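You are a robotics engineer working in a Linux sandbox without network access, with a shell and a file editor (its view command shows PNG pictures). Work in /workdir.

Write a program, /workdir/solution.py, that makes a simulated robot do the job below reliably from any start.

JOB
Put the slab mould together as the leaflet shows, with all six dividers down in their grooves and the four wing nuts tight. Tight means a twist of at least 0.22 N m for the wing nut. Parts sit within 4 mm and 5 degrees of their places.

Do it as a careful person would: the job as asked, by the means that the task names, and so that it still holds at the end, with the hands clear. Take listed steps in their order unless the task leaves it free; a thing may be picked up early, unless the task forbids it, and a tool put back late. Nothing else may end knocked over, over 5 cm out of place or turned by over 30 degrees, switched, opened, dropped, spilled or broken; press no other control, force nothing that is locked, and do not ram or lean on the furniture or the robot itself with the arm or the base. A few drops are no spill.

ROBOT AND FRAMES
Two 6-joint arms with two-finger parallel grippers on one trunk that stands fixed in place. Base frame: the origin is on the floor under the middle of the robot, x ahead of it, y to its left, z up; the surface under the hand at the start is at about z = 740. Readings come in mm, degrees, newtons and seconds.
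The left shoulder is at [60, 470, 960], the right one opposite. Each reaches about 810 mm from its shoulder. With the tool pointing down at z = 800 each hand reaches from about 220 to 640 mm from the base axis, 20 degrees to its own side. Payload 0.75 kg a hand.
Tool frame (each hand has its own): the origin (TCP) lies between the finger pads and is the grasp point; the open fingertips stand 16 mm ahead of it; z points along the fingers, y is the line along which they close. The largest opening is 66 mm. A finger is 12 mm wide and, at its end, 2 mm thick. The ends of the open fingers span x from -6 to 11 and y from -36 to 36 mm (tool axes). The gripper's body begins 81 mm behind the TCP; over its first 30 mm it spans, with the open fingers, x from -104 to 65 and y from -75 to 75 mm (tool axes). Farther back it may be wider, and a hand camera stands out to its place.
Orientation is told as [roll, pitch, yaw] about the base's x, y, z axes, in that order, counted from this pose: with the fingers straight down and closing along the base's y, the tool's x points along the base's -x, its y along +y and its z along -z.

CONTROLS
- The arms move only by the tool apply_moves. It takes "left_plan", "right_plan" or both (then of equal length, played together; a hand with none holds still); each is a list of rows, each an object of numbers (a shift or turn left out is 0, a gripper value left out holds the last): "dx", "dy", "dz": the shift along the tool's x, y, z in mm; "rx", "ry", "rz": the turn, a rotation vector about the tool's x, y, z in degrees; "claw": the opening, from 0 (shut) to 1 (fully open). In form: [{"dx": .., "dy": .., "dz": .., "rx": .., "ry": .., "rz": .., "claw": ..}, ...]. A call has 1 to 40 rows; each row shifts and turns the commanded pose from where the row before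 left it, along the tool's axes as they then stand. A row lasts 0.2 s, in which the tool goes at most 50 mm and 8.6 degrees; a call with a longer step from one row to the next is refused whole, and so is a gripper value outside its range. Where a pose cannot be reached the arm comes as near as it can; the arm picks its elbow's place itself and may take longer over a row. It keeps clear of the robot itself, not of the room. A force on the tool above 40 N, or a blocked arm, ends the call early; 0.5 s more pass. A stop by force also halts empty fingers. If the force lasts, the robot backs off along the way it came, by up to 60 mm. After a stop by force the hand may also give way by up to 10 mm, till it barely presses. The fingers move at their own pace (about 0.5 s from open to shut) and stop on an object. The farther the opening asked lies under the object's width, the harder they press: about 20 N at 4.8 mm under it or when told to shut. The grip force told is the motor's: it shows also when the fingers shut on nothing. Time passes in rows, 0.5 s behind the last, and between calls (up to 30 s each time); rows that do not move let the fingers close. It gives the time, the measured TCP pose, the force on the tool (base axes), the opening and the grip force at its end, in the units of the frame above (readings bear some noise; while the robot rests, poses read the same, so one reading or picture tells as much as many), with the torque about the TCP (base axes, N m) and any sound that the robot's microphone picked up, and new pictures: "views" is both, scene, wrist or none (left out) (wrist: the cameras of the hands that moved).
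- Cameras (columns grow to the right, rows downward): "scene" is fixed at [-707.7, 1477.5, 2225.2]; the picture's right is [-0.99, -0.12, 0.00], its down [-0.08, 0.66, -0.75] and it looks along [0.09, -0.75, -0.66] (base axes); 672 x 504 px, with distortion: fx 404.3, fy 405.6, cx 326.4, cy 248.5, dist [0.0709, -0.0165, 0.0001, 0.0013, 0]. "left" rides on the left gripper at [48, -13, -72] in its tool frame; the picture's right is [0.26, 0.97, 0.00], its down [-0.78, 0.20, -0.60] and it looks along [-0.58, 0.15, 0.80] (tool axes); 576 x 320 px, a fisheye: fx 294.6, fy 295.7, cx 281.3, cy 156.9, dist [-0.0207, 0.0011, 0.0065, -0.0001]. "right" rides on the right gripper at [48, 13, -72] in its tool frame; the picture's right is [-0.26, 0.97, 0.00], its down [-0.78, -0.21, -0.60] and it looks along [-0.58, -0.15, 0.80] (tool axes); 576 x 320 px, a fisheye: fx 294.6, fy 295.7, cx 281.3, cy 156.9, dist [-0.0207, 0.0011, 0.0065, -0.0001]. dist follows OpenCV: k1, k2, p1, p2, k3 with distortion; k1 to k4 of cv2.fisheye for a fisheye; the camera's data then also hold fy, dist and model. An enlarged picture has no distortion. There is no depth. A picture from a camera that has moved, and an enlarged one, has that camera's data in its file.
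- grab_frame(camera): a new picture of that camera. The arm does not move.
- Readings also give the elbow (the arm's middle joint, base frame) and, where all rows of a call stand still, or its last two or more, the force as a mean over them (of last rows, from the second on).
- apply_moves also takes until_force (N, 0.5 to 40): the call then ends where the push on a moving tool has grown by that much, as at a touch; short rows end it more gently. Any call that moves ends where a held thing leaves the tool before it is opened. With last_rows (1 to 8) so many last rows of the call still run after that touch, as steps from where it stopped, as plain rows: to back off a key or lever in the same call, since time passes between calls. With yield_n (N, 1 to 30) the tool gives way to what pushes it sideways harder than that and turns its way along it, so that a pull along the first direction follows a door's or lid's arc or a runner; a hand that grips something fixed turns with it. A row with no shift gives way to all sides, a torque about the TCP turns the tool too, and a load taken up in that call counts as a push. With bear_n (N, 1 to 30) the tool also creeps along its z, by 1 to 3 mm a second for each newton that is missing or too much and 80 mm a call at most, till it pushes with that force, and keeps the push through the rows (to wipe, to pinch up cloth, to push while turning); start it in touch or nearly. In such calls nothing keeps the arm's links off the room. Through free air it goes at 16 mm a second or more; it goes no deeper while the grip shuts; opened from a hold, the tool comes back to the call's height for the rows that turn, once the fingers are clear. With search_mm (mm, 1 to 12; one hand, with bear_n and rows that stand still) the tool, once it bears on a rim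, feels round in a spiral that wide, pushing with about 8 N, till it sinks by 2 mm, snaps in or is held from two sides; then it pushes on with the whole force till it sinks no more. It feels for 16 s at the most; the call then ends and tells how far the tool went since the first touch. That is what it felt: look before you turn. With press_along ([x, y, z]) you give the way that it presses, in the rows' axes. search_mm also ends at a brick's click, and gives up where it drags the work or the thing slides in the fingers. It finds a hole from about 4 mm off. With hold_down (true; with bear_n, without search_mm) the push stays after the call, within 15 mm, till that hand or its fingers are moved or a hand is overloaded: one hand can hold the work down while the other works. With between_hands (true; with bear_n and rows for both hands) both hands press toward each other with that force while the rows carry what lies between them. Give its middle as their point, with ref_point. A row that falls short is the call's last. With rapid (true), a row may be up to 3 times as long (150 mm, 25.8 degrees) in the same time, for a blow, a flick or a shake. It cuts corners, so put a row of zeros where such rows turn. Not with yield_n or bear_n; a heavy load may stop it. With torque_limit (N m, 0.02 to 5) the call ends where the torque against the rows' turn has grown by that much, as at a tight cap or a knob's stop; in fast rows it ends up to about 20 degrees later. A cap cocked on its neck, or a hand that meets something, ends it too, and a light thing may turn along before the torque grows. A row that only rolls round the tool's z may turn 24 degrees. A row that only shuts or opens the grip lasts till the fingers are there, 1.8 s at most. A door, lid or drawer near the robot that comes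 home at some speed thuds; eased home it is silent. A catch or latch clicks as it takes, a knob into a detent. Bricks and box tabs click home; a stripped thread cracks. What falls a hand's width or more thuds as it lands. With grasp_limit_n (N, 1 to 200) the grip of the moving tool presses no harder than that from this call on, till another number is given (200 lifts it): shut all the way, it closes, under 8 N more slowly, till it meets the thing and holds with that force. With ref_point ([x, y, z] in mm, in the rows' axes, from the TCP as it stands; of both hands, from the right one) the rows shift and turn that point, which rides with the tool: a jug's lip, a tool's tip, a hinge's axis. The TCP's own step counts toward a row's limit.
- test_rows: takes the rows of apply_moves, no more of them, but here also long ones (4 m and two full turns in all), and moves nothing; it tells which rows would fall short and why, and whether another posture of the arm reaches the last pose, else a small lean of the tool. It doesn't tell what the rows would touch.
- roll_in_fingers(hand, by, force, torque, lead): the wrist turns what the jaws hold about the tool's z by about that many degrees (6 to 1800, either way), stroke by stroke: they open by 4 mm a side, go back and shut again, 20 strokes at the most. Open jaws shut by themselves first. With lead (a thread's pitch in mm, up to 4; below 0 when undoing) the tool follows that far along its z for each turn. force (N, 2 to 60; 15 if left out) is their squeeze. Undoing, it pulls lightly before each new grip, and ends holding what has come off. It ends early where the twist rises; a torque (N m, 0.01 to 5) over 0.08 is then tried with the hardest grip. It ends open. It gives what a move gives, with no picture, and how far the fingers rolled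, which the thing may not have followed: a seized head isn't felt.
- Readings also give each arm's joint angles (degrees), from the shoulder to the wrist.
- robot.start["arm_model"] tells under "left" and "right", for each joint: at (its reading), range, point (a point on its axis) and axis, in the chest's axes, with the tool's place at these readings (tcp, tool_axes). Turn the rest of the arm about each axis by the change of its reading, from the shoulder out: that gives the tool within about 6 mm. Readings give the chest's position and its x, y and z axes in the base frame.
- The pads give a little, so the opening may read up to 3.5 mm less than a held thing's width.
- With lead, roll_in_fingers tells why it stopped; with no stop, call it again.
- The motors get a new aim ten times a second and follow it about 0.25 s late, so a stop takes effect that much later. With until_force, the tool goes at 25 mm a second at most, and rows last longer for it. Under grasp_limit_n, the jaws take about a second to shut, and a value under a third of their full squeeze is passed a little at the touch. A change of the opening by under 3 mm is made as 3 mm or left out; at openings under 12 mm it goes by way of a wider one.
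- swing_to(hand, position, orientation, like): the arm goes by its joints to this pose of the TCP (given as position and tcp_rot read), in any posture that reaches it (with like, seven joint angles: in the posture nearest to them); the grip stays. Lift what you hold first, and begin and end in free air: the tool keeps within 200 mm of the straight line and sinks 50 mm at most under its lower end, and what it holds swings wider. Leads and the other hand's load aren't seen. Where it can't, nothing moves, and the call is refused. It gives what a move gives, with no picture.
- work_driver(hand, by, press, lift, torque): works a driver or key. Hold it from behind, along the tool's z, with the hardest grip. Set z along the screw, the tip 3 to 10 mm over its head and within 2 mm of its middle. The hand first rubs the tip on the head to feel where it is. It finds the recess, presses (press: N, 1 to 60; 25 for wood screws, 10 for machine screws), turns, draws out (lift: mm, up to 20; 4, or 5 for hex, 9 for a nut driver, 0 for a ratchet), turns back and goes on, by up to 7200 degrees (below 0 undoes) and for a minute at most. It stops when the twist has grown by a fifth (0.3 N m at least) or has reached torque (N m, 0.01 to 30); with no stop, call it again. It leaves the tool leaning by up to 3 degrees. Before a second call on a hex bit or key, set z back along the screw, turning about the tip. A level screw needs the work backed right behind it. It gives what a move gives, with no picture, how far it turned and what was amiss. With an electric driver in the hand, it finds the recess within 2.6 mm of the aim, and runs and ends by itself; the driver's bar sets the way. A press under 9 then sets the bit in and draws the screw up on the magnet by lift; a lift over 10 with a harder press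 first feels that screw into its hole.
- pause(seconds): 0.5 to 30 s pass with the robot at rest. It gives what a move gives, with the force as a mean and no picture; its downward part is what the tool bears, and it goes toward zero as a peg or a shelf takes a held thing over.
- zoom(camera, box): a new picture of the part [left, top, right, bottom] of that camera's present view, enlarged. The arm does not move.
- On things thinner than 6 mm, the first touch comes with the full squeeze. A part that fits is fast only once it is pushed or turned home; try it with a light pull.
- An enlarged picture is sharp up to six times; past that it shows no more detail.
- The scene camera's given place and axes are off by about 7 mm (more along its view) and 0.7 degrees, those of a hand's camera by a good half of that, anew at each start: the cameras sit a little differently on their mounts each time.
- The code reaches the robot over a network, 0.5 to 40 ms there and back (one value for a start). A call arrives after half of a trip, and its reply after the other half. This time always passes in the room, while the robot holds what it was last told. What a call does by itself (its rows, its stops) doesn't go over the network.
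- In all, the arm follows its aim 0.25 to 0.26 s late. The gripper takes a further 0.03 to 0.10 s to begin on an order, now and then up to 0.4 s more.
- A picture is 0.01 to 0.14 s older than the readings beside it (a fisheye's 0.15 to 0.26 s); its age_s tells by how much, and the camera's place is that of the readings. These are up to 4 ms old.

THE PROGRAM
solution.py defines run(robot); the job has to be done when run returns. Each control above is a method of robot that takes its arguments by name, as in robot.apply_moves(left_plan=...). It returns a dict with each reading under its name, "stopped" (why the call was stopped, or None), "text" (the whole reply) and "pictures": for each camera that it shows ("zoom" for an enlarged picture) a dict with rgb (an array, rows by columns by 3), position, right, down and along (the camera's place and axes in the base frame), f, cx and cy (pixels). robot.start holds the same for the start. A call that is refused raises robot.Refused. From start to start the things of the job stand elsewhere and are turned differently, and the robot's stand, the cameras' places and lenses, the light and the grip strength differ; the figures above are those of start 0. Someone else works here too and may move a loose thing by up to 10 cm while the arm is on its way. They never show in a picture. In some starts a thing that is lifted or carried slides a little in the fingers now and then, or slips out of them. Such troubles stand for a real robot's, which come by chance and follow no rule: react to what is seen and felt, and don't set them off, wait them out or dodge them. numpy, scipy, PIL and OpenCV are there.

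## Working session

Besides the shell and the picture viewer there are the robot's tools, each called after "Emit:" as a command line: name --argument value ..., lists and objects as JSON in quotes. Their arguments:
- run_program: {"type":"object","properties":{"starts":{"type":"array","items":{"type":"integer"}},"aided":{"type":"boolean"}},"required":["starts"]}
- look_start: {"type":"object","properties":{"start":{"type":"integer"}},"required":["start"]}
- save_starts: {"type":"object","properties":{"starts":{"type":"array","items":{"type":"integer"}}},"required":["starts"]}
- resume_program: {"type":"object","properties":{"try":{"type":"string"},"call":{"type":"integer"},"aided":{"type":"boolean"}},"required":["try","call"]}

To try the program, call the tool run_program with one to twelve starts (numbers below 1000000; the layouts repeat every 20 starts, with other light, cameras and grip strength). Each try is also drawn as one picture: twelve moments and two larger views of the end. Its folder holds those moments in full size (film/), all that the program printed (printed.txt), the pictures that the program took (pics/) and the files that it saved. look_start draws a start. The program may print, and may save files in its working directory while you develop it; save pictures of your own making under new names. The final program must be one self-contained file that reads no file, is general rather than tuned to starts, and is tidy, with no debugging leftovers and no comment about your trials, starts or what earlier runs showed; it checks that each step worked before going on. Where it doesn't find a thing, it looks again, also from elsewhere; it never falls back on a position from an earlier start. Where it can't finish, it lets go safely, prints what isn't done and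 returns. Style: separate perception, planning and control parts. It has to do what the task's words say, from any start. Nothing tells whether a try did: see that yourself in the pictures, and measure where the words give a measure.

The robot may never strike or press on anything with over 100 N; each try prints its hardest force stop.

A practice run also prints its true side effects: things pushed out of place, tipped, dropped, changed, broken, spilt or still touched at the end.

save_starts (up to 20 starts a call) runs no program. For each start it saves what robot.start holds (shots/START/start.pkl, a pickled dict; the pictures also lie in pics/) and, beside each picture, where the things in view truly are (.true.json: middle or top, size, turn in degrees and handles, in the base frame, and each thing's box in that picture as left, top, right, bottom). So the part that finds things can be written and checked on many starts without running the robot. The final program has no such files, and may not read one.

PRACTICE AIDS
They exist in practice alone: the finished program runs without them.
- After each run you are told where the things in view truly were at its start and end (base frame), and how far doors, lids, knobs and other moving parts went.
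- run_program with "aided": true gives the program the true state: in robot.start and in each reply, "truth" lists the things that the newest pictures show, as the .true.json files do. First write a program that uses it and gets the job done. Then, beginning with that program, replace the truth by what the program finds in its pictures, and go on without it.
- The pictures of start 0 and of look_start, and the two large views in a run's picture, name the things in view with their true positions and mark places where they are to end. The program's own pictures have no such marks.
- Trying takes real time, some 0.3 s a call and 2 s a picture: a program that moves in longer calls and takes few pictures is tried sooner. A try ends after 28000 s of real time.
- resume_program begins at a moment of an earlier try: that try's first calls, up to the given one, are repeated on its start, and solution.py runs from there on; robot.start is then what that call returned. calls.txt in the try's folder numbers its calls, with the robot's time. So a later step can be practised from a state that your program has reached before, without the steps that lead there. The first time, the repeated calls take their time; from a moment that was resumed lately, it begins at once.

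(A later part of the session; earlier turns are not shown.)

```bash
cd /workdir; ls; wc -l src/*.py dev/*.py; ls runs
```

```text
dev
pics
runs
shots
solution.py
src
start0
   126 src/a_common.py
   231 src/b_shapes.py
    97 src/c_arm.py
   180 src/d_belief.py
   224 src/e_vision.py
   133 src/f_find.py
   133 src/k_plan.py
   139 src/l_grips.py
    93 src/l_haul.py
   134 src/m_drive.py
   123 src/n_hands.py
    44 src/p_haul.py
   176 src/q_plates.py
   104 src/z_job.py
    99 dev/base0.py
     7 dev/build.py
    22 dev/cal1.py
    39 dev/dbg.py
    34 dev/geo.py
    25 dev/geo2.py
    89 dev/harness.py
     7 dev/lib.py
    33 dev/logs.py
    15 dev/mont.py
    31 dev/top.py
    40 dev/x0.py
    32 dev/x1.py
    11 dev/x2.py
    43 dev/x3.py
     9 dev/x4.py
  2473 total
002_start1
003_start0
005_start0
006_start0
007_start0
007_start12
007_start9
008_start0
009_start0
010_start0
010_start9
011_start0
012_start0
012_start1
012_start2
012_start3
012_start4
012_start5
012_start6
012_start7
012_start8
012_start9
013_start10
013_start11
013_start12
013_start13
013_start14
013_start15
013_start16
013_start17
013_start18
013_start19
014_start0
```

```bash
cd /workdir; cat src/a_common.py src/b_shapes.py src/c_arm.py src/d_belief.py
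```

```text
"""Assemble the slab mould with two arms.

The file has five parts: geometry (poses, meshes, the arms), perception (a joint
estimate of the things and of the arms' errors, fed by edges in the pictures),
planning (grips, reach, clearance), control (moves and skills) and the job.
Lengths are in mm and angles in degrees throughout.
"""
import copy
import itertools

import cv2
import numpy as np
from scipy import ndimage
from scipy.spatial.transform import Rotation

# ----------------------------------------------------------------------------
# Geometry: poses
# ----------------------------------------------------------------------------

HANDS = ("left", "right")
OTHER = {"left": "right", "right": "left"}
RAD = np.pi / 180
UP = np.array([0.0, 0.0, 1.0])


def shift(x=0.0, y=0.0, z=0.0):
    T = np.eye(4)
    T[:3, 3] = x, y, z
    return T


def _turn(i, j, angle):
    T = np.eye(4)
    T[i, i] = T[j, j] = np.cos(angle * RAD)
    T[j, i] = np.sin(angle * RAD)
    T[i, j] = -T[j, i]
    return T


def rot_x(angle):
    return _turn(1, 2, angle)


def rot_y(angle):
    return _turn(2, 0, angle)


def rot_z(angle):
    return _turn(0, 1, angle)


def inv(T):
    out = np.eye(4)
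    out[:3, :3] = T[:3, :3].T
    out[:3, 3] = -T[:3, :3].T @ T[:3, 3]
    return out


def to_pose(v):
    """The pose for a shift and a rotation vector."""
    T = shift(*v[:3])
    T[:3, :3] = cv2.Rodrigues(np.asarray(v[3:], float) * RAD)[0]
    return T


def to_vector(T):
    return np.r_[T[:3, 3], Rotation.from_matrix(T[:3, :3]).as_rotvec(degrees=True)]


def apply(T, points):
    return np.asarray(points, float) @ T[:3, :3].T + T[:3, 3]


def blend(A, B, share):
    """The pose that lies this share of the way from A to B."""
    return A @ to_pose(to_vector(inv(A) @ B) * share)


def turn_about(point, vector):
    """The rotation by a rotation vector about a point."""
    return shift(*point) @ to_pose(np.r_[0, 0, 0, vector]) @ shift(*-np.asarray(point))


def adjoint(T):
    """Maps a small motion in the frame T to a twist about the world's origin."""
    R, t = T[:3, :3], T[:3, 3]
    A = np.zeros((6, 6))
    A[:3, :3] = R
    A[:3, 3:] = np.cross(t, R.T).T * RAD
    A[3:, 3:] = R * RAD
    return A


def norm(v):
    return np.linalg.norm(v, axis=-1)


def unit(v):
    v = np.asarray(v, float)
    return v / (norm(v)[..., None] + 1e-12)


def wrap(angle, period=360.0):
    return (angle + period / 2) % period - period / 2


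def yaw_of(T):
    return np.arctan2(T[1, 0], T[0, 0]) / RAD


def bearing(start, end):
    return np.arctan2(end[1] - start[1], end[0] - start[0]) / RAD


def angle_between(a, b):
    return np.arccos(np.clip(unit(a) @ unit(b), -1, 1)) / RAD


def tilt_of(T):
    return angle_between(T[:3, 2], UP)


def planar(x, y, z, yaw):
    return shift(x, y, z) @ rot_z(yaw)


# ----------------------------------------------------------------------------
# Geometry: the things as meshes
# ----------------------------------------------------------------------------

TABLE_Z = 740.0
BASE_SIZE = (320.0, 226.0, 18.0)
STUD_U, STUD_V, STUD_TOP = 139.0, 95.0, 80.0
HEIGHT = 50.0
HOLDER_FLOOR = 10.0
END_U = 119.0
LONG_V = 29.0
SHORT_U = (-69.0, -23.0, 23.0, 69.0)
GROOVE_DEPTH, END_GROOVE, GROOVE = 6.0, 13.5, 5.5
SLOT, SLOT_DEPTH, LEAD_IN, CORNER = 5.8, 25.7, 2.0, 2.0
LENGTH = {"side": 304.0, "end": 179.0, "long": 235.0, "short": 179.0}
THICKNESS = {"side": 20.0, "end": 12.0, "long": 4.0, "short": 4.0}
LOOSE = (*LENGTH, "nut")
HUB_RADIUS, HUB_HEIGHT, WING_THICKNESS = 8.3, 12.0, 5.5
WING = [(6.0, 3.0), (12.5, 3.0), (18.0, 9.5), (20.0, 18.5), (19.5, 21.5), (17.5, 23.5), (12.5, 24.0),
        (10.2, 22.8), (6.0, 12.0)]
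TIP_Z = 15.5
MAX_GAP = 66.0

# Colour of an upward face, and how much darker (in log brightness) an upright one is.
MATERIALS = {
    "table": ((135, 148, 150), 0.0),
    "base": ((238, 208, 135), 0.6),
    "holder": ((205, 172, 102), 0.45),
    "side": ((250, 218, 135), 0.7),
    "sink": ((200, 170, 95), 0.0),
    "end": ((188, 138, 92), 0.6),
    "long": ((245, 243, 238), 0.45),
    "short": ((120, 165, 198), 0.65),
    "steel": ((150, 140, 118), 0.0),
    "nut": ((58, 60, 63), 0.0),
    "bore": ((22, 20, 18), 0.0),
    "robot": ((38, 36, 34), 0.0),
}


def tones(rgb, floor=12.0):
    """Log brightness, red against green and blue against both."""
    r, g, b = np.moveaxis(np.log(np.asarray(rgb, np.float32) + np.float32(floor)), -1, 0)
    return np.stack([0.3 * r + 0.55 * g + 0.15 * b, r - g, b - (r + g) / 2], -1)


def triangulate(ring):
    """Ear clipping of a flat ring of points."""
    normal = np.cross(ring, np.roll(ring, -1, 0)).sum(0)
    left, out = list(range(len(ring))), []
    while len(left) > 2:
        for k in range(len(left)):
            ear = [left[k - 1], left[k], left[(k + 1) % len(left)]]
            a, b, c = ring[ear]
            rest = ring[[i for i in left if i not in ear]]
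            sides = [np.cross(q - p, rest - p) @ normal > -1e-6 for p, q in ((a, b), (b, c), (c, a))]
            if np.cross(b - a, c - b) @ normal > 1e-6 and not np.all(sides, 0).any():
                out.append(ear)
                left.pop(k)
                break
        else:
            break
    return out


class Mesh:
    """Triangles that hide and collide, and edges that are looked for in pictures."""

    def __init__(self):
        self.tris, self.tri_look, self.edges, self.solids = [], [], [], []

    def loft(self, low, high, material, blur=0.05, solid=True):
        """Add the solid between two rings. blur: how ill-defined its edges are (None: not sought)."""
        low, high = np.array(low, float), np.array(high, float)
        if np.cross(low, np.roll(low, -1, 0)).sum(0) @ (high - low).mean(0) < 0:
            low, high = low[::-1], high[::-1]
        low2, high2 = np.roll(low, -1, 0), np.roll(high, -1, 0)
        wall = unit(np.cross(high2 - low, high - low2))
        cap = unit(np.cross(low, low2).sum(0))
        ears = np.array(triangulate(low))
        tris = [*np.stack([low, low2, high2], 1), *np.stack([low, high2, high], 1),
                *high[ears], *low[ears[:, ::-1]]]
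        colour, shade = MATERIALS[material]
        self.tris += tris
        self.tri_look += [np.r_[tones(colour), shade]] * len(tris)
        if blur is not None:
            for i in range(len(low)):
                self.edges += [(low[i], low2[i], wall[i], -cap, blur), (high[i], high2[i], wall[i], cap, blur),
                               (low[i], high[i], wall[i], wall[i - 1], blur)]
        if solid:
            both = np.r_[low, high]
            self.solids.append((both.min(0), both.max(0)))
        return self

    def upright(self, outline, z0, z1, material, **how):
        return self.loft([(x, y, z0) for x, y in outline], [(x, y, z1) for x, y in outline], material, **how)

    def plate(self, outline, thickness, material, **how):
        return self.loft([(x, -thickness / 2, z) for x, z in outline],
                         [(x, thickness / 2, z) for x, z in outline], material, **how)

    def box(self, xs, ys, zs, material, **how):
        return self.upright(rectangle(xs, ys), *zs, material, **how)

    def done(self):
        self.tris, self.tri_look = np.array(self.tris), np.array(self.tri_look)
        self.normals = unit(np.cross(self.tris[:, 1] - self.tris[:, 0], self.tris[:, 2] - self.tris[:, 0]))
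        corners = self.tris.reshape(-1, 3)
        self.low, self.high = corners.min(0), corners.max(0)
        self.centre, self.radius = (self.low + self.high) / 2, norm(self.high - self.low) / 2
        self.solids = np.array(self.solids)
        rows = [np.zeros((0, 15))]
        for index, (a, b, n0, n1, blur) in enumerate(self.edges):
            count = max(1, int(norm(b - a) / 1.2))
            share = (np.arange(count)[:, None] + 0.5) / count
            rows.append(np.c_[a + share * (b - a), np.tile(np.r_[(b - a) / count, n0, n1, blur, index], (count, 1)),
                              np.arange(count) - count // 2])
        self.samples = np.concatenate(rows)
        return self


def rectangle(xs, ys):
    return [(xs[0], ys[0]), (xs[1], ys[0]), (xs[1], ys[1]), (xs[0], ys[1])]


def circle(x, y, radius, count=20):
    angles = (np.arange(count) + 0.5) * 2 * np.pi / count
    return np.c_[x + radius * np.cos(angles), y + radius * np.sin(angles)]


def wall_mesh(kind, grooves):
    """A wall along x that stands on z = 0, with its grooves (place, width) towards +y."""
    a, b = LENGTH[kind] / 2, THICKNESS[kind] / 2
    outline = [(a, b), (a, -b), (-a, -b), (-a, b)]
    for x, width in sorted(grooves):
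        outline += [(x - width / 2, b), (x - width / 2, b - GROOVE_DEPTH),
                    (x + width / 2, b - GROOVE_DEPTH), (x + width / 2, b)]
    mesh = Mesh().upright(outline, 0, HEIGHT, kind)
    if kind == "side":
        for x in (-STUD_U, STUD_U):
            mesh.upright(circle(x, 0, 5.6), HEIGHT - 0.5, HEIGHT + 0.01, "sink", blur=0.1, solid=False)
    return mesh.done()


def divider_mesh(kind, slots, open_at_top):
    a = LENGTH[kind] / 2
    outline = [(a - CORNER, 0), (a, CORNER), (a, HEIGHT - CORNER), (a - CORNER, HEIGHT), (CORNER - a, HEIGHT),
               (-a, HEIGHT - CORNER), (-a, CORNER), (CORNER - a, 0)]
    for x in sorted(slots):
        w = SLOT / 2
        outline += [(x - w - LEAD_IN, 0), (x - w, 1.5 * LEAD_IN), (x - w, SLOT_DEPTH),
                    (x + w, SLOT_DEPTH), (x + w, 1.5 * LEAD_IN), (x + w + LEAD_IN, 0)]
    if open_at_top:
        outline = [(x, HEIGHT - z) for x, z in outline]
    return Mesh().plate(outline, THICKNESS[kind], kind).done()


STUDS = [(u * STUD_U, v * STUD_V) for u in (-1, 1) for v in (-1, 1)]


def base_mesh():
    a, b, top = BASE_SIZE[0] / 2, BASE_SIZE[1] / 2, BASE_SIZE[2]
    mesh = Mesh().box((-a, a), (-b, b), (0, top), "base", blur=0.2)
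    for u, v in STUDS:
        mesh.upright(circle(u, v, 3.0, 12), top, STUD_TOP - 1.0, "steel", blur=0.15)
    return mesh.done()


def holder_mesh(size, slots, ribs):
    """A floor with ribs across it that leave a gap for each part."""
    a, b = size[0] / 2, size[1] / 2
    mesh = Mesh().box((-a, a), (-b, b), (0, HOLDER_FLOOR), "holder", blur=0.25)
    bounds = sorted([-b, b] + [y + sign * (THICKNESS[kind] / 2 + 1) for kind, _, y in slots for sign in (-1, 1)])
    for x, ys in itertools.product(ribs, zip(bounds[::2], bounds[1::2])):
        mesh.box((x - 7, x + 7), ys, (HOLDER_FLOOR, 24.0), "holder", blur=None)
    return mesh.done()


def nut_mesh():
    mesh = Mesh().upright(circle(0, 0, HUB_RADIUS), 0, HUB_HEIGHT, "nut", blur=0.1)
    mesh.upright(circle(0, 0, 3.1, 16), -0.01, HUB_HEIGHT + 0.01, "bore", blur=0.1, solid=False)
    for sign in (-1, 1):
        mesh.plate([(sign * x, z) for x, z in WING], WING_THICKNESS, "nut", blur=0.25)
    return mesh.done()


# Sections of a finger: tool z, x from and to, inner and outer face from the half opening.
FINGER = [(TIP_Z, -1.9, 7.8, 0.0, 1.3), (-27.5, -17.0, 16.9, 4.2, 19.6), (-58.0, -28.0, 33.0, 6.5, 26.0)]
# Boxes of the gripper's rail, body, bracket and camera.
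PALM = [((-24, 28), (-76, 76), (-102, -76)), ((-26, 30), (-26, 26), (-215, -102)),
        ((-106, -26), (-26, 26), (-145, -92)), ((28, 67), (-34, 34), (-111, -65))]


def finger_mesh(sign):
    rings = [[(x, sign * y, z) for x, y in rectangle((x0, x1), (y0, y1))] for z, x0, x1, y0, y1 in FINGER]
    return Mesh().loft(rings[0], rings[1], "robot", blur=0.1).loft(rings[1], rings[2], "robot", blur=None).done()


def palm_mesh():
    mesh = Mesh()
    for xs, ys, zs in PALM:
        mesh.box(xs, ys, zs, "robot", blur=None)
    return mesh.done()


def build_meshes():
    return {
        "base": base_mesh(),
        "side": wall_mesh("side", [(-END_U, END_GROOVE), (END_U, END_GROOVE)] + [(u, GROOVE) for u in SHORT_U]),
        "end": wall_mesh("end", [(-LONG_V, GROOVE), (LONG_V, GROOVE)]),
        "long": divider_mesh("long", SHORT_U, True),
        "short": divider_mesh("short", (-LONG_V, LONG_V), False),
        "nut": nut_mesh(),
        "wall holder": holder_mesh(WALL_HOLDER, WALL_SLOTS, (-5, 115)),
        "divider holder": holder_mesh(DIVIDER_HOLDER, DIVIDER_SLOTS, (-48, 48)),
        "finger+": finger_mesh(1),
        "finger-": finger_mesh(-1),
        "palm": palm_mesh(),
    }


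# The holders' frames have x along the parts that stand in them. Slots: kind and place.
WALL_HOLDER, DIVIDER_HOLDER = (310.0, 190.0), (245.0, 236.0)
WALL_SLOTS = [("end", 55.0, -70.0), ("end", 55.0, -26.0), ("side", 0.0, 20.0), ("side", 0.0, 70.0)]
DIVIDER_SLOTS = [(kind, 0.0, y) for kind, y in zip(["long"] * 2 + ["short"] * 4, range(100, -101, -40))]

SLOTS = {"base": [], "wall holder": WALL_SLOTS, "divider holder": DIVIDER_SLOTS}

MESHES = build_meshes()


# ----------------------------------------------------------------------------
# Geometry: the arms
# ----------------------------------------------------------------------------

TOOL_DOWN = rot_y(180)
COMPLIANCE = 1 / (np.array([75.0, 480.0, 400.0, 40.0, 90.0, 11.0]) * RAD)


def read_pose(reply, hand):
    roll, pitch, yaw = reply[hand + "_tcp_rot"]
    return shift(*reply[hand + "_position"]) @ rot_z(yaw) @ rot_y(pitch) @ rot_x(roll) @ TOOL_DOWN


def tool_pose(point, heading, lean=0.0):
    """The tool with its camera looking along a heading, the fingers leaning that way by lean."""
    return shift(*point) @ rot_z(heading) @ rot_y(-lean) @ TOOL_DOWN


class Arm:
    """Waist, shoulder and elbow, then a spherical wrist."""

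    def __init__(self, start, hand):
        model = start["arm_model"][hand]
        points = np.array(model["point"]) + np.round(start["chest position"])
        self.shoulder = points[1]
        self.mirror = np.sign(model["axis"][0][2])
        upper = points[3] - points[1]
        self.upper, self.fore = norm(upper), norm(points[5] - points[3])
        self.tool = norm(np.subtract(model["tcp"], model["point"][5]))
        heading = rot_z(self.mirror * model["at"][0])[:3, 0]
        self.crook = np.arctan2(upper @ heading, upper[2]) / RAD - model["at"][1]
        self.low, self.high = np.delete(np.array(model["range"]), 2, 0).T
        self.reach = self.upper + self.fore
        self.hand = hand

    def read(self, reply):
        """The joint readings, refined by the finer reading of the tool's pose."""
        q = np.delete(np.array(reply[self.hand + "_joint angles"], float), 2)
        T = self.forward(q)
        J = np.linalg.solve(adjoint(T), self.twists(q))
        miss = to_vector(inv(T) @ read_pose(reply, self.hand))
        return q + np.linalg.solve(J.T @ J + 0.02 * np.eye(6), J.T @ miss)

    def frames(self, q):
        """The frame behind each joint, and the tool's."""
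        waist = shift(*self.shoulder) @ rot_z(self.mirror * q[0])
        upper = waist @ rot_y(q[1] + self.crook)
        fore = upper @ shift(z=self.upper) @ rot_y(q[2] - self.crook)
        roll = fore @ shift(z=self.fore) @ rot_z(self.mirror * q[3])
        wrist = roll @ rot_y(q[4])
        return waist, upper, fore, roll, wrist, wrist @ rot_z(self.mirror * q[5]) @ shift(z=self.tool)

    def forward(self, q):
        return self.frames(q)[-1]

    def twists(self, q):
        """The tool's twist about the world's origin for a degree of each joint."""
        frames = np.array(self.frames(q))
        axes = np.array([T[:3, 1] if k in (1, 2, 4) else self.mirror * T[:3, 2] for k, T in enumerate(frames)])
        return np.r_[np.cross(frames[:, :3, 3], axes).T, axes.T] * RAD

    def stretch(self, T):
        """How far the wrist is from the shoulder."""
        return norm(T[:3, 3] - self.tool * T[:3, 2] - self.shoulder)

    def inverse(self, T):
        """Joint angles with the elbow up and the wrist bent down; None beyond reach."""
        w = T[:3, 3] - self.tool * T[:3, 2] - self.shoulder
        cosine = (w @ w - self.upper ** 2 - self.fore ** 2) / (2 * self.upper * self.fore)
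        if abs(cosine) >= 1:
            return None
        bend = np.arccos(cosine)
        heading = np.arctan2(w[1], w[0]) / RAD
        lean = (np.arctan2(np.hypot(w[0], w[1]), w[2])
                - np.arctan2(self.fore * np.sin(bend), self.upper + self.fore * cosine)) / RAD
        M = (rot_z(heading) @ rot_y(lean + bend / RAD))[:3, :3].T @ T[:3, :3]
        return np.array([self.mirror * heading, lean - self.crook, bend / RAD + self.crook,
                         self.mirror * np.arctan2(M[1, 2], M[0, 2]) / RAD, np.arccos(np.clip(M[2, 2], -1, 1)) / RAD,
                         self.mirror * np.arctan2(M[2, 1], -M[2, 0]) / RAD])

    def yielding(self, q, force):
        """How far the joints give way when the tool exerts this force."""
        if force is None:
            return np.zeros(6)
        wrench = np.r_[force, np.cross(self.forward(q)[:3, 3], force)]
        return COMPLIANCE * (wrench @ self.twists(q)) / RAD / 1000

    def load(self, q):
        """Gravity's moment on each joint, for a unit weight at each of three places along the arm."""
        frames = self.frames(q)
        places = [frames[2][:3, 3], frames[3][:3, 3], apply(frames[5], (-10, 0, -110))]
        twists = self.twists(q) / RAD
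        moments = np.array([-(twists[:3].T + np.cross(twists[3:].T, p))[:, 2] for p in places]) / 300
        moments[0, 2:] = 0
        return moments


# ----------------------------------------------------------------------------
# Perception: what is believed about the things and the arms' errors
# ----------------------------------------------------------------------------

OFFSET_SPREAD = np.array([1.5, 1.5, 1.5, 3.0, 2.5, 3.0])
SAG_MEAN = np.zeros(4)
SAG_SPREAD = np.array([1.0, 1.0, 1.5, 1.5])
SLACK_SPREAD = np.array([0.3, 0.3, 0.3, 0.5, 0.5, 0.5])
MOUNT_SPREAD = (3.0, 3.0, 3.0, 0.4, 0.4, 0.4)


class Body:
    """A thing, its pose in its parent's frame (a body, a hand or None) and its rows in the state."""

    def __init__(self, kind, rows):
        self.kind, self.rows = kind, rows
        self.mesh = MESHES.get(kind)
        self.parent, self.local, self.known = None, np.eye(4), False


class Belief:
    """One Gaussian over the arms' joint errors, the cameras' mounts and all poses."""

    def __init__(self, start):
        self.arms = {hand: Arm(start, hand) for hand in HANDS}
        self.mean, self.cov = np.zeros(0), np.zeros((0, 0))
        self.bodies, self.rows, self.joints, self.gap = {}, {}, {}, {}
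        self.front, self.back = 200.0, 1000.0
        for hand in HANDS:
            self.rows[hand] = self._grow(np.r_[OFFSET_SPREAD, SAG_SPREAD, SLACK_SPREAD])
            self.mean[self.rows[hand][6:10]] = SAG_MEAN
            self.joints[hand] = self.arms[hand].read(start)
            mount = inv(read_pose(start, hand)) @ camera_pose(start["pictures"][hand])
            self.put(hand + " camera", "camera", hand, mount, MOUNT_SPREAD)
            self.put(hand + " palm", "palm", hand, np.eye(4), np.zeros(6))
        self.follow(start)

    def _grow(self, spread):
        rows = len(self.mean) + np.arange(len(spread))
        self.mean = np.r_[self.mean, np.zeros(len(spread))]
        self.cov = np.pad(self.cov, (0, len(spread)))
        self.cov[rows, rows] = np.square(spread)
        return rows

    def put(self, name, kind, parent, local, spread):
        """Start a body's estimate afresh."""
        if name not in self.bodies:
            self.bodies[name] = Body(kind, self._grow(np.zeros(6)))
        body = self.bodies[name]
        body.parent, body.local, body.known = parent, local, True
        self.cov[body.rows, :] = self.cov[:, body.rows] = 0
        self.cov[body.rows, body.rows] = np.square(spread)

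    def put_as_seen(self, name, kind, T, camera, spread):
        """Start the estimate of a thing on a level surface that shares the error of the camera that saw it."""
        self.put(name, kind, None, T, np.zeros(6))
        eye, twist = self.frame(camera)
        ray = (T - eye)[:3, 3]
        moved = twist[:3] + np.cross(twist[3:].T, T[:3, 3]).T
        moved -= np.outer(ray, moved[2] / ray[2])
        change = np.eye(len(self.mean))
        change[self.bodies[name].rows] = np.r_[T[:3, :3].T @ moved, np.outer(T[2, :3], twist[5] / RAD)]
        self.cov = change @ self.cov @ change.T
        self.loosen(name, spread)

    def loosen(self, name, spread, about=(0, 0, 0)):
        """Allow for an unseen motion of the body, in its own axes, that turns it about one of its points."""
        rows = self.bodies[name].rows
        root = np.linalg.solve(adjoint(np.eye(4)), adjoint(shift(*about))) * spread
        self.cov[np.ix_(rows, rows)] += root @ root.T

    def forget(self, name):
        self.bodies[name].known = False

    def children(self, name):
        return [other for other, body in self.bodies.items() if body.parent == name and body.known]

    def copy(self):
        """A belief of its own, to try an idea on."""
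        twin = copy.copy(self)
        twin.mean, twin.cov, twin.joints, twin.gap = self.mean.copy(), self.cov.copy(), {**self.joints}, {**self.gap}
        twin.bodies = {name: copy.copy(body) for name, body in self.bodies.items()}
        return twin

    def adopt(self, twin):
        vars(self).update(vars(twin))

    def attach(self, name, parent):
        """Let the body ride with another parent from now on, where it is."""
        body = self.bodies[name]
        T, twist = self.frame(name)
        above, above_twist = self.frame(parent)
        change = np.eye(len(self.mean))
        change[body.rows] = np.linalg.solve(adjoint(T), twist - above_twist)
        self.cov = change @ self.cov @ change.T
        body.parent, body.local = parent, inv(above) @ T

    def follow(self, reply):
        """Take new readings: a joint that has moved has a new share of slack."""
        for hand in HANDS:
            q = self.arms[hand].read(reply)
            keep = np.exp(-np.abs(q - self.joints[hand]) / 6.0 - 0.002)
            rows = self.rows[hand][10:]
            self.mean[rows] *= keep
            self.cov[rows, :] *= keep[:, None]
            self.cov[:, rows] *= keep
            self.cov[rows, rows] += (1 - keep ** 2) * SLACK_SPREAD ** 2
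            self.joints[hand], self.gap[hand] = q, reply[hand + "_finger_gap"]
            for sign, kind in ((1, "finger+"), (-1, "finger-")):
                self.put(f"{hand} {kind}", kind, hand, shift(y=sign * self.gap[hand] / 2), (0, 0.1, 0, 0, 0, 0))

    def error_terms(self, hand, q):
        """How the joints' true angles depart from the readings q, per unit of the arm's rows."""
        load = self.arms[hand].load(q)
        sag = np.zeros((6, 4))
        sag[1:5] = np.diag([0.4 * load[0, 1] + 0.3 * load[1, 1] + 0.5 * load[2, 1],
                            0.4 * load[1, 2] + 0.6 * load[2, 2], 3 * load[2, 3], 3 * load[2, 4]])
        return np.c_[np.eye(6), sag, np.eye(6)]

    def true_joints(self, hand, q):
        return q + self.error_terms(hand, q) @ self.mean[self.rows[hand]]

    def readings_for(self, hand, T):
        """What the joints read when the tool truly has this pose; None beyond reach."""
        true = q = self.arms[hand].inverse(T)
        if true is not None:
            q = 2 * true - self.true_joints(hand, true)
        return q

    def frame(self, name, step=None):
        """World pose of a body or hand, and its twist per unit of each state; step: a trial change."""
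        twist = np.zeros((6, len(self.mean)))
        if name is None:
            return np.eye(4), twist
        if name in HANDS:
            rows, q = self.rows[name], self.joints[name]
            terms = self.error_terms(name, q)
            q = q + terms @ (self.mean[rows] + (0 if step is None else step[rows]))
            twist[:, rows] = self.arms[name].twists(q) @ terms
            return self.arms[name].forward(q), twist
        body = self.bodies[name]
        above, twist = self.frame(body.parent, step)
        T = above @ body.local
        if step is not None:
            T = T @ to_pose(step[body.rows])
        twist[:, body.rows] += adjoint(T)
        return T, twist

    def pose(self, name):
        if name is None:
            return np.eye(4)
        if name in HANDS:
            return self.arms[name].forward(self.true_joints(name, self.joints[name]))
        return self.pose(self.bodies[name].parent) @ self.bodies[name].local

    def doubt(self, name, other=None):
        """Standard deviations of a body's pose against another's, in its own axes."""
        T, twist = self.frame(name)
        J = np.linalg.solve(adjoint(T), twist - self.frame(other)[1])
        return np.sqrt(np.maximum(np.diag(J @ self.cov @ J.T), 0))

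    def commit(self, step, cov):
        self.mean += step
        self.cov = (cov + cov.T) / 2
        for body in self.bodies.values():
            body.local = body.local @ to_pose(step[body.rows])
            self.mean[body.rows] = 0

    def carrier(self, name):
        """The hand that a body rides with, if any."""
        while name is not None and name not in HANDS:
            name = self.bodies[name].parent
        return name

    def visible(self):
        """The bodies with a mesh whose place is known."""
        return [name for name, body in self.bodies.items() if body.known and body.mesh is not None
                and (body.parent not in self.bodies or self.bodies[body.parent].known)]
```

```bash
cd /workdir; cat src/e_vision.py src/f_find.py
```

```text
# ----------------------------------------------------------------------------
# Perception: fitting the meshes' edges to pictures
# ----------------------------------------------------------------------------

TABLE_TONE = tones(MATERIALS["table"][0])


def camera_pose(picture):
    u, _, vt = np.linalg.svd(np.c_[picture["right"], picture["down"], picture["along"]])
    T = shift(*picture["position"])
    T[:3, :3] = u @ vt
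    return T


class View:
    """A picture with its lens."""

    def __init__(self, picture, camera):
        self.camera = camera + " camera"
        self.rgb = np.asarray(picture["rgb"])
        self.size = np.array(self.rgb.shape[1::-1])
        self.focal = np.array([picture["f"], picture.get("fy", picture["f"])])
        self.centre = np.array([picture["cx"], picture["cy"]])
        self.model, self.dist = picture.get("model"), picture.get("dist")
        self.level = max(np.percentile(self.rgb[::4, ::4, 1], 75), 4.0)
        self.tones = tones(self.rgb, max(0.08 * self.level, 4.0))

    def project(self, points):
        """Pixels of points that are given in the camera's frame."""
        xy, z, k = points[..., :2], points[..., 2:], self.dist
        if self.model == "fisheye":
            r = norm(xy)[..., None] + 1e-9
            t = np.minimum(np.arctan2(r, z), 1.5)
            flat = xy / r * t * (1 + t ** 2 * (k[0] + t ** 2 * (k[1] + t ** 2 * (k[2] + t ** 2 * k[3]))))
        else:
            flat = xy / np.maximum(z, 1e-3)
            if k is not None:
                r2 = np.minimum((flat ** 2).sum(-1, keepdims=True), 2.0)
                x, y = flat[..., :1], flat[..., 1:]
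                flat = flat * (1 + r2 * (k[0] + r2 * (k[1] + r2 * k[4]))) + np.concatenate(
                    [2 * k[2] * x * y + k[3] * (r2 + 2 * x * x), k[2] * (r2 + 2 * y * y) + 2 * k[3] * x * y], -1)
        return flat * self.focal + self.centre

    def inside(self, pixels, border=2):
        return ((pixels > border) & (pixels < self.size - 1 - border)).all(-1)

    def read(self, pixels, image=None):
        """The picture's tones at these pixels (rows by columns by 2)."""
        return cv2.remap(self.tones if image is None else image, pixels.astype(np.float32), None,
                         cv2.INTER_LINEAR, borderMode=cv2.BORDER_REPLICATE)


def cast(origin, rays, placed):
    """Distance to, expected tone of and index of the first of the placed (mesh, pose) on each ray."""
    depth = np.full(len(rays), 1e5)
    tone = np.tile(TABLE_TONE, (len(rays), 1))
    owner = np.full(len(rays), -1)
    for index, (mesh, T) in enumerate(placed):
        eye, local = (origin - T[:3, 3]) @ T[:3, :3], rays @ T[:3, :3]
        with np.errstate(divide="ignore", invalid="ignore"):
            t0, t1 = (mesh.low - eye) / local, (mesh.high - eye) / local
        enter, leave = np.minimum(t0, t1).max(1), np.maximum(t0, t1).min(1)
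        near = np.flatnonzero((enter <= leave) & (leave > 0) & (enter < depth))
        facing = np.flatnonzero(((mesh.tris[:, 0] - eye) * mesh.normals).sum(1) < -1e-6)
        if not len(near) or not len(facing):
            continue
        tris, normals, local = mesh.tris[facing] - eye, mesh.normals[facing], local[near]
        hit = np.ones((len(near), len(facing)), bool)
        for k in range(3):
            hit &= local @ np.cross(tris[:, k], tris[:, (k + 1) % 3]).T <= 0
        distance = np.where(hit, (tris[:, 0] * normals).sum(1) / np.minimum(local @ normals.T, -1e-9), 1e6)
        first = distance.argmin(1)
        distance = distance[np.arange(len(near)), first]
        nearer = distance < depth[near]
        near, first = near[nearer], facing[first[nearer]]
        depth[near], owner[near] = distance[nearer], index
        tone[near] = mesh.tri_look[first, :3]
        tone[near, 0] -= mesh.tri_look[first, 3] * (1 - np.clip(mesh.normals[first] @ T[2, :3], 0, 1))
    return depth, tone, owner


class Edges:
    """Points on the edges that a view should show, with the contrast expected across each."""

    def __init__(self, view, frames, meshes, sought, spacing):
        camera, camera_twist = frames[view.camera]
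        back, origin = inv(camera), camera[:3, 3]
        rows = [np.zeros((0, 9))]
        for index, name in enumerate(meshes):
            if name not in sought:
                continue
            T, s = back @ frames[name][0], meshes[name].samples
            sight = s[:, :3] - inv(T)[:3, 3]
            s = s[np.minimum((sight * s[:, 6:9]).sum(1), (sight * s[:, 9:12]).sum(1)) < 0]
            points, along = apply(T, s[:, :3]), s[:, 3:6] @ T[:3, :3].T
            pixels = view.project(points)
            pitch = norm(view.project(points + 0.1 * along) - pixels) * 10 + 1e-6
            every = 2.0 ** np.clip(np.round(np.log2(spacing / pitch)), 0, 6)
            keep = view.inside(pixels, 4) & (points[:, 2] > 15) & (s[:, 14] % every == 0) & (pitch > 0.15)
            rows.append(np.c_[points, along, s[:, 12], index * 1000 + s[:, 13], np.full(len(s), index)][keep])
        rows = np.concatenate(rows)
        points = rows[:, :3]
        pixels = view.project(points)
        slope = np.stack([view.project(points + d) - pixels for d in 0.01 * np.eye(3)], -1) * 100
        tangent = unit(np.einsum("nij,nj->ni", slope, rows[:, 3:6]))
        normal = np.c_[-tangent[:, 1], tangent[:, 0]]
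        gradient = np.einsum("ni,nij->nj", normal, slope) @ camera[:3, :3].T
        world = apply(camera, points)
        pixel_step = gradient / (gradient ** 2).sum(1, keepdims=True)
        rays = unit(world - origin + np.array([-2.2, -0.15, 0.15, 2.2])[:, None, None] * pixel_step)
        placed = [(mesh, frames[name][0]) for name, mesh in meshes.items()]
        depth, tone, owner = cast(origin, rays.reshape(-1, 3), placed)
        depth, tone, owner = depth.reshape(4, -1), tone.reshape(4, -1, 3), owner.reshape(4, -1)
        contrast = tone[2] - tone[1]
        keep = ((depth[1:3].max(0) > norm(world - origin) - 0.6) & (owner[1:3] == rows[:, 8]).any(0)
                & (norm(contrast) > 0.13) & (norm(tone[0] - tone[1]) < 0.12) & (norm(tone[3] - tone[2]) < 0.12))
        names = np.array(list(meshes))
        self.view, self.name, self.edge = view, names[rows[keep, 8].astype(int)], rows[keep, 7].astype(int)
        self.pixels, self.normal, self.tangent = pixels[keep], normal[keep], tangent[keep]
        self.world, self.contrast, self.scale = world[keep], contrast[keep], norm(gradient[keep])
        self.blur = rows[keep, 6] * self.scale
        screw = np.c_[gradient, np.cross(world, gradient)][keep]
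        self.jacobian = np.zeros((len(screw), camera_twist.shape[1]))
        for name in set(self.name):
            self.jacobian[self.name == name] = screw[self.name == name] @ (frames[name][1] - camera_twist)

    def peaks(self, reach, count):
        """Offsets along the normals, and strengths, of the best edges of the expected kind."""
        if not len(self.pixels):
            return np.zeros((0, count)), np.zeros((0, count))
        steps = np.arange(-reach - 3, reach + 4)
        line = self.pixels[:, None] + steps[:, None] * self.normal[:, None]
        profile = sum(self.view.read(line + k * self.tangent[:, None]) for k in (-1.6, 0, 1.6)) / 3
        slope = ndimage.gaussian_filter1d(profile, 0.9, axis=1, order=1) * 3.0
        answer = np.einsum("nkc,nc->nk", slope, unit(self.contrast))
        before, here, after = answer[:, :-2], answer[:, 1:-1], answer[:, 2:]
        agreement = np.clip(here / (norm(slope[:, 1:-1]) + 1e-6), 0, 1)
        enough = 0.3 * norm(self.contrast)[:, None]
        strength = np.where((here > before) & (here >= after) & (here > 0.04) & self.view.inside(line[:, 1:-1]),
                            agreement ** 2 * here ** 2 / (here ** 2 + enough ** 2), 0)
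        offset = steps[1:-1] + 0.5 * (after - before) / np.maximum(2 * here - before - after, 1e-6)
        best = np.argsort(-strength, 1)[:, :count]
        return np.take_along_axis(offset, best, 1).clip(-reach - 3, reach + 3), np.take_along_axis(strength, best, 1)

    def weights(self):
        """Points on one edge share its bias, so many of them count for little more than a few."""
        _, which, counts = np.unique(self.edge, return_inverse=True, return_counts=True)
        return 1 / (0.4 ** 2 + counts[which] * (0.1 ** 2 + self.blur ** 2))


def pull(offsets, strengths, predicted, width):
    """Where the peaks within about a width draw each point, and how surely."""
    w = strengths * np.exp(-0.5 * ((offsets - predicted[..., None]) / width[..., None]) ** 2)
    total = w.sum(-1)
    return (w * offsets).sum(-1) / (total + 1e-9), total / (total + 0.15), w.max(-1)


def align(A, start, offsets, strengths, weights, blur, reach, tries):
    """Find z near zero (unit prior) so that A (z - start) meets the peaks. Gives z and the points' weights."""
    u, s, vt = np.linalg.svd(A, full_matrices=False)
    basis = vt[s > 0.02].T
    B, here = (A @ basis).astype(np.float32), A @ start
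    offsets, strengths = (offsets + here[:, None]).astype(np.float32), strengths.astype(np.float32)
    size = basis.shape[1]
    z = np.random.default_rng(0).normal(size=(tries, size)) * np.linspace(0.3, 1.2, tries)[:, None]
    z[0] = start @ basis
    final = np.hypot(0.8, blur).astype(np.float32)
    width = max(reach / (5.0 if tries > 1 else 3.0), 1.0)
    for stage in range(14):
        widths = np.maximum(width, final)
        target, sure, best = pull(offsets, strengths, z @ B.T, widths)
        if stage >= 3 and len(z) > 3:
            order = np.argsort(-(best.sum(1) - 0.5 * (z ** 2).sum(1)))[:max(3, len(z) * 2 // 3)]
            z, target, sure = z[order], target[order], sure[order]
        w = sure * weights / (1 + weights * 4 * (widths - final) ** 2)
        H = (w[:, None, :].astype(np.float32) * B.T) @ B + np.eye(size)
        z = np.linalg.solve(H, ((w * target) @ B)[..., None])[..., 0]
        width *= 0.75
    best = pull(offsets, strengths, z @ B.T, final)[2]
    k = np.argmax(best.sum(1) - 0.5 * (z ** 2).sum(1))
    return basis @ z[k], w[k], pull(offsets, strengths, B @ z[k], 1.5 * final)[2]


class Fit:
    """The change of the belief that best explains some views, and how well each body then shows."""

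    def __init__(self, belief, views, sought=None, tries=60):
        self.belief = belief
        meshes = {name: belief.bodies[name].mesh for name in belief.visible()}
        sought = set(meshes if sought is None else sought)
        values, vectors = np.linalg.eigh(belief.cov)
        root = vectors[:, values > 1e-10] * np.sqrt(values[values > 1e-10])
        z = np.zeros(root.shape[1])
        self.step, self.cov, self.seen, self.surprise, self.score = root @ z, belief.cov, {}, 0.0, 0.0
        reach = None
        for stage in range(5):
            frames = {name: belief.frame(name, root @ z) for name in [*meshes, *(v.camera for v in views)]}
            self.edges = [Edges(view, frames, meshes, sought, 6.0 if stage else 9.0) for view in views]
            A = np.concatenate([e.jacobian for e in self.edges]) @ root
            if len(A) < 8:
                return
            wide = stage == 0 or reach > 12
            if stage == 0:
                reach = int(np.clip(2.5 * np.percentile(norm(A), 90), 5, 60))
            else:
                reach = max(4, reach // 3)
            offsets, strengths = (np.concatenate(x) for x in zip(*(e.peaks(reach, 3 + reach // 10)
                                                                   for e in self.edges)))
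            found, w, match = align(A, z, offsets, strengths, np.concatenate([e.weights() for e in self.edges]),
                                    np.concatenate([e.blur for e in self.edges]), reach,
                                    tries if stage == 0 and reach > 5 else 1)
            moved, z = np.percentile(np.abs(A @ (found - z)), 95), found
            if moved < 1.0 and not wide:
                break
        self.step, self.surprise, self.match, self.score = root @ z, z @ z, match, match.sum()
        self.cov = root @ np.linalg.solve(np.eye(len(z)) + (A.T * w) @ A, root.T)
        names = np.concatenate([e.name for e in self.edges])
        self.seen = {name: (int((names == name).sum()), float((match[names == name] > 0.25).mean()))
                     for name in set(names)}

    def commit(self):
        self.belief.commit(self.step, self.cov)


# ----------------------------------------------------------------------------
# Perception: finding things whose place is not known
# ----------------------------------------------------------------------------

WORK_LOW, WORK_HIGH = np.array([120.0, -700.0]), np.array([900.0, 900.0])


def ramp(value, zero, one):
    return np.clip((value - zero) / (one - zero), 0, 1)


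def finger_mask(belief, view):
    """True where the camera's own fingers fill the picture."""
    hand, mask = view.camera.split()[0], np.zeros(view.rgb.shape[:2], np.uint8)
    back = inv(belief.bodies[view.camera].local)
    for sign in (-1, 1):
        points = np.r_[FINGER_POINTS, [(x, y, -70) for x in (-30, 0, 30) for y in (5, 45)]]
        pixels = view.project(apply(back, (points + (0, belief.gap[hand] / 2, 0)) * (1, sign, 1)))
        cv2.fillConvexPoly(mask, cv2.convexHull(np.clip(pixels, -9999, 9999).astype(np.int32)), 1)
    return cv2.dilate(mask, np.ones((9, 9), np.uint8)) > 0


class Plan:
    """A view redrawn as seen from straight above, its tones counted from the table's. Rows run along x."""

    def __init__(self, belief, view, height, pitch):
        self.pitch = pitch
        x, y = np.meshgrid(*(np.arange(a, b, pitch) for a, b in zip(WORK_LOW, WORK_HIGH)), indexing="ij")
        self.points = np.stack([x, y, np.full_like(x, height)], -1)
        local = apply(inv(belief.pose(view.camera)), self.points)
        pixels = view.project(local)
        hidden = view.read(pixels, finger_mask(belief, view).astype(np.float32)) > 0.1
        self.valid = view.inside(pixels) & (local[..., 2] > 0.45 * norm(local)) & ~hidden
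        self.tones = view.read(pixels, cv2.GaussianBlur(view.tones, (0, 0), max(pitch / 4, 0.6)))
        self.tones -= self.table_tone(self.tones[self.valid & (x > 330) & (x < 720) & (np.abs(y - 130) < 560)])

    @staticmethod
    def table_tone(samples):
        """The commonest tone that is about grey."""
        samples = samples[(np.abs(samples[:, 2] - 0.05) < 0.25) & (np.abs(samples[:, 1] + 0.05) < 0.2)][::7]
        if len(samples) < 20:
            return TABLE_TONE
        trials = samples[::len(samples) // 100 + 1]
        near = norm((samples - trials[:, None]) / (0.25, 0.06, 0.06)) < 1
        return np.median(samples[near[near.sum(1).argmax()]], 0)

    def wood(self):
        return ramp(self.tones[..., 2], -0.08, -0.2)

    def blue(self):
        return ramp(self.tones[..., 2], 0.07, 0.18)


def board_candidates(plan, kind, count):
    """The likeliest poses, up to a half turn, of the base or a holder: wood inside an outline and none around."""
    half = MESHES[kind].high[:2]
    wood = plan.wood()
    inner = ndimage.grey_closing(np.maximum(wood, plan.blue()), 5)
    inner, outer = (np.float32(np.where(plan.valid, image, unseen)) for image, unseen in ((inner, 0.55), (wood, 0.4)))
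    span = np.arange(-42, 43) * plan.pitch
    grid = np.stack(np.meshgrid(span, span, indexing="ij"), -1)
    yaws, scores = np.arange(0, 180, 4), []
    for yaw in yaws:
        beyond = (np.abs(grid @ rot_z(yaw)[:2, :2]) - half).max(-1)
        masks = [np.float32(mask / mask.sum()) for mask in (beyond < 0, (beyond < 0) & (beyond > -22),
                                                            (beyond > 3) & (beyond < 22))]
        scores.append(cv2.filter2D(inner, -1, masks[0] + masks[1]) - cv2.filter2D(outer, -1, 1.4 * masks[2]))
    best, turn = np.max(scores, 0), np.argmax(scores, 0)
    peaks = np.argwhere((best == ndimage.maximum_filter(best, 13)) & (best > 0.7))
    peaks = sorted(map(tuple, peaks), key=lambda peak: -best[peak])[:count]
    return [planar(*plan.points[peak][:2], TABLE_Z, yaws[turn[peak]]) for peak in peaks]


def family(belief, name):
    """A body and all that rides with it."""
    return [name] + [member for child in belief.children(name) for member in family(belief, child)]


def showing(fit, names):
    """How many edge points of these bodies are in view, and the share of them that is found."""
    counts = np.array([fit.seen.get(name, (0, 0.0)) for name in names])
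    return counts[:, 0].sum(), counts[:, 0] @ counts[:, 1] / max(counts[:, 0].sum(), 1)


def find_board(belief, view, kind):
    """Search a view for the base or a holder with its contents: the best fit, on a copy of the belief, or None."""
    plan, trials = Plan(belief, view, TABLE_Z + 16, 5.0), []
    others = [belief.pose(name) for name in SLOTS if name != kind and name in belief.visible()]
    for T in board_candidates(plan, kind, 3 + len(others)):
        if any(norm((T - other)[:2, 3]) < 190 for other in others):
            continue
        turns = range(0, 360, 90 if kind == "divider holder" else 180)
        if kind == "base":
            turns = [180 * round(wrap(yaw_of(belief.pose(kind)) - yaw_of(T)) / 180) if kind in belief.bodies else 0]
        for turn in turns:
            twin = belief.copy()
            twin.put_as_seen(kind, kind, T @ rot_z(turn), view.camera, (9, 9, 0, 0, 0, 3))
            for index, (part, x, y) in enumerate(SLOTS[kind]):
                name = f"{part} #{index}"
                if name not in belief.bodies or belief.bodies[name].parent == kind:
                    twin.put(name, part, kind, shift(x, y, HOLDER_FLOOR), (0.8, 0.5, 0, 0.6, 0, 0.25))
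            fit = Fit(twin, [view], tries=150)
            count, share = showing(fit, family(twin, kind))
            if count > 50 and share > 0.55:
                trials.append((share - 0.002 * fit.surprise, fit))
    return max(trials, key=lambda trial: trial[0], default=(0, None))[1]


def table_front(belief, view):
    """The x of the table's near edge: the first step in tone on the way from the base towards the robot."""
    plan = Plan(belief, view, TABLE_Z, 3.0)
    bare = plan.valid & ~ndimage.binary_dilation(plan.tones[..., 2] < -0.3, iterations=4)
    bare &= np.abs(plan.points[..., 1] - 150) < 400
    bare, xs = bare[3:] & bare[:-3], plan.points[1:-2, 0, 0] + 1.5
    step = ndimage.maximum_filter1d(norm((plan.tones[3:] - plan.tones[:-3]) / (0.2, 0.06, 0.06)), 3, axis=0)
    edge = ((bare & (step > 1)).sum(1) > 0.55 * bare.sum(1) + 10) & (xs < belief.pose("base")[0, 3] - 130)
    return max(xs[edge].max(initial=0) - 6, ROBOT_FRONT - 10)


def dark_spots(belief, view, height=TABLE_Z + 16):
    """Places on the table with a dark grey patch of about a nut's size."""
    plan = Plan(belief, view, height, 1.5)
    dark = (plan.tones[..., 0] < -0.3) & (plan.tones[..., 2] > -0.3) & (plan.tones[..., 2] < 0.12)
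    dark = ndimage.binary_opening(ndimage.binary_closing(dark, iterations=2), iterations=1)
    labels, count = ndimage.label(dark)
    spots = []
    for label, box in enumerate(ndimage.find_objects(labels), 1):
        patch = labels[box] == label
        points = plan.points[box][patch]
        if 130 < len(points) * plan.pitch ** 2 < 2400 and plan.valid[box][patch].mean() > 0.8 \
                and points[:, 0].min() > belief.front - 15 and np.ptp(points, axis=0).max() < 100:
            spots.append(points.mean(0))
    return spots
```

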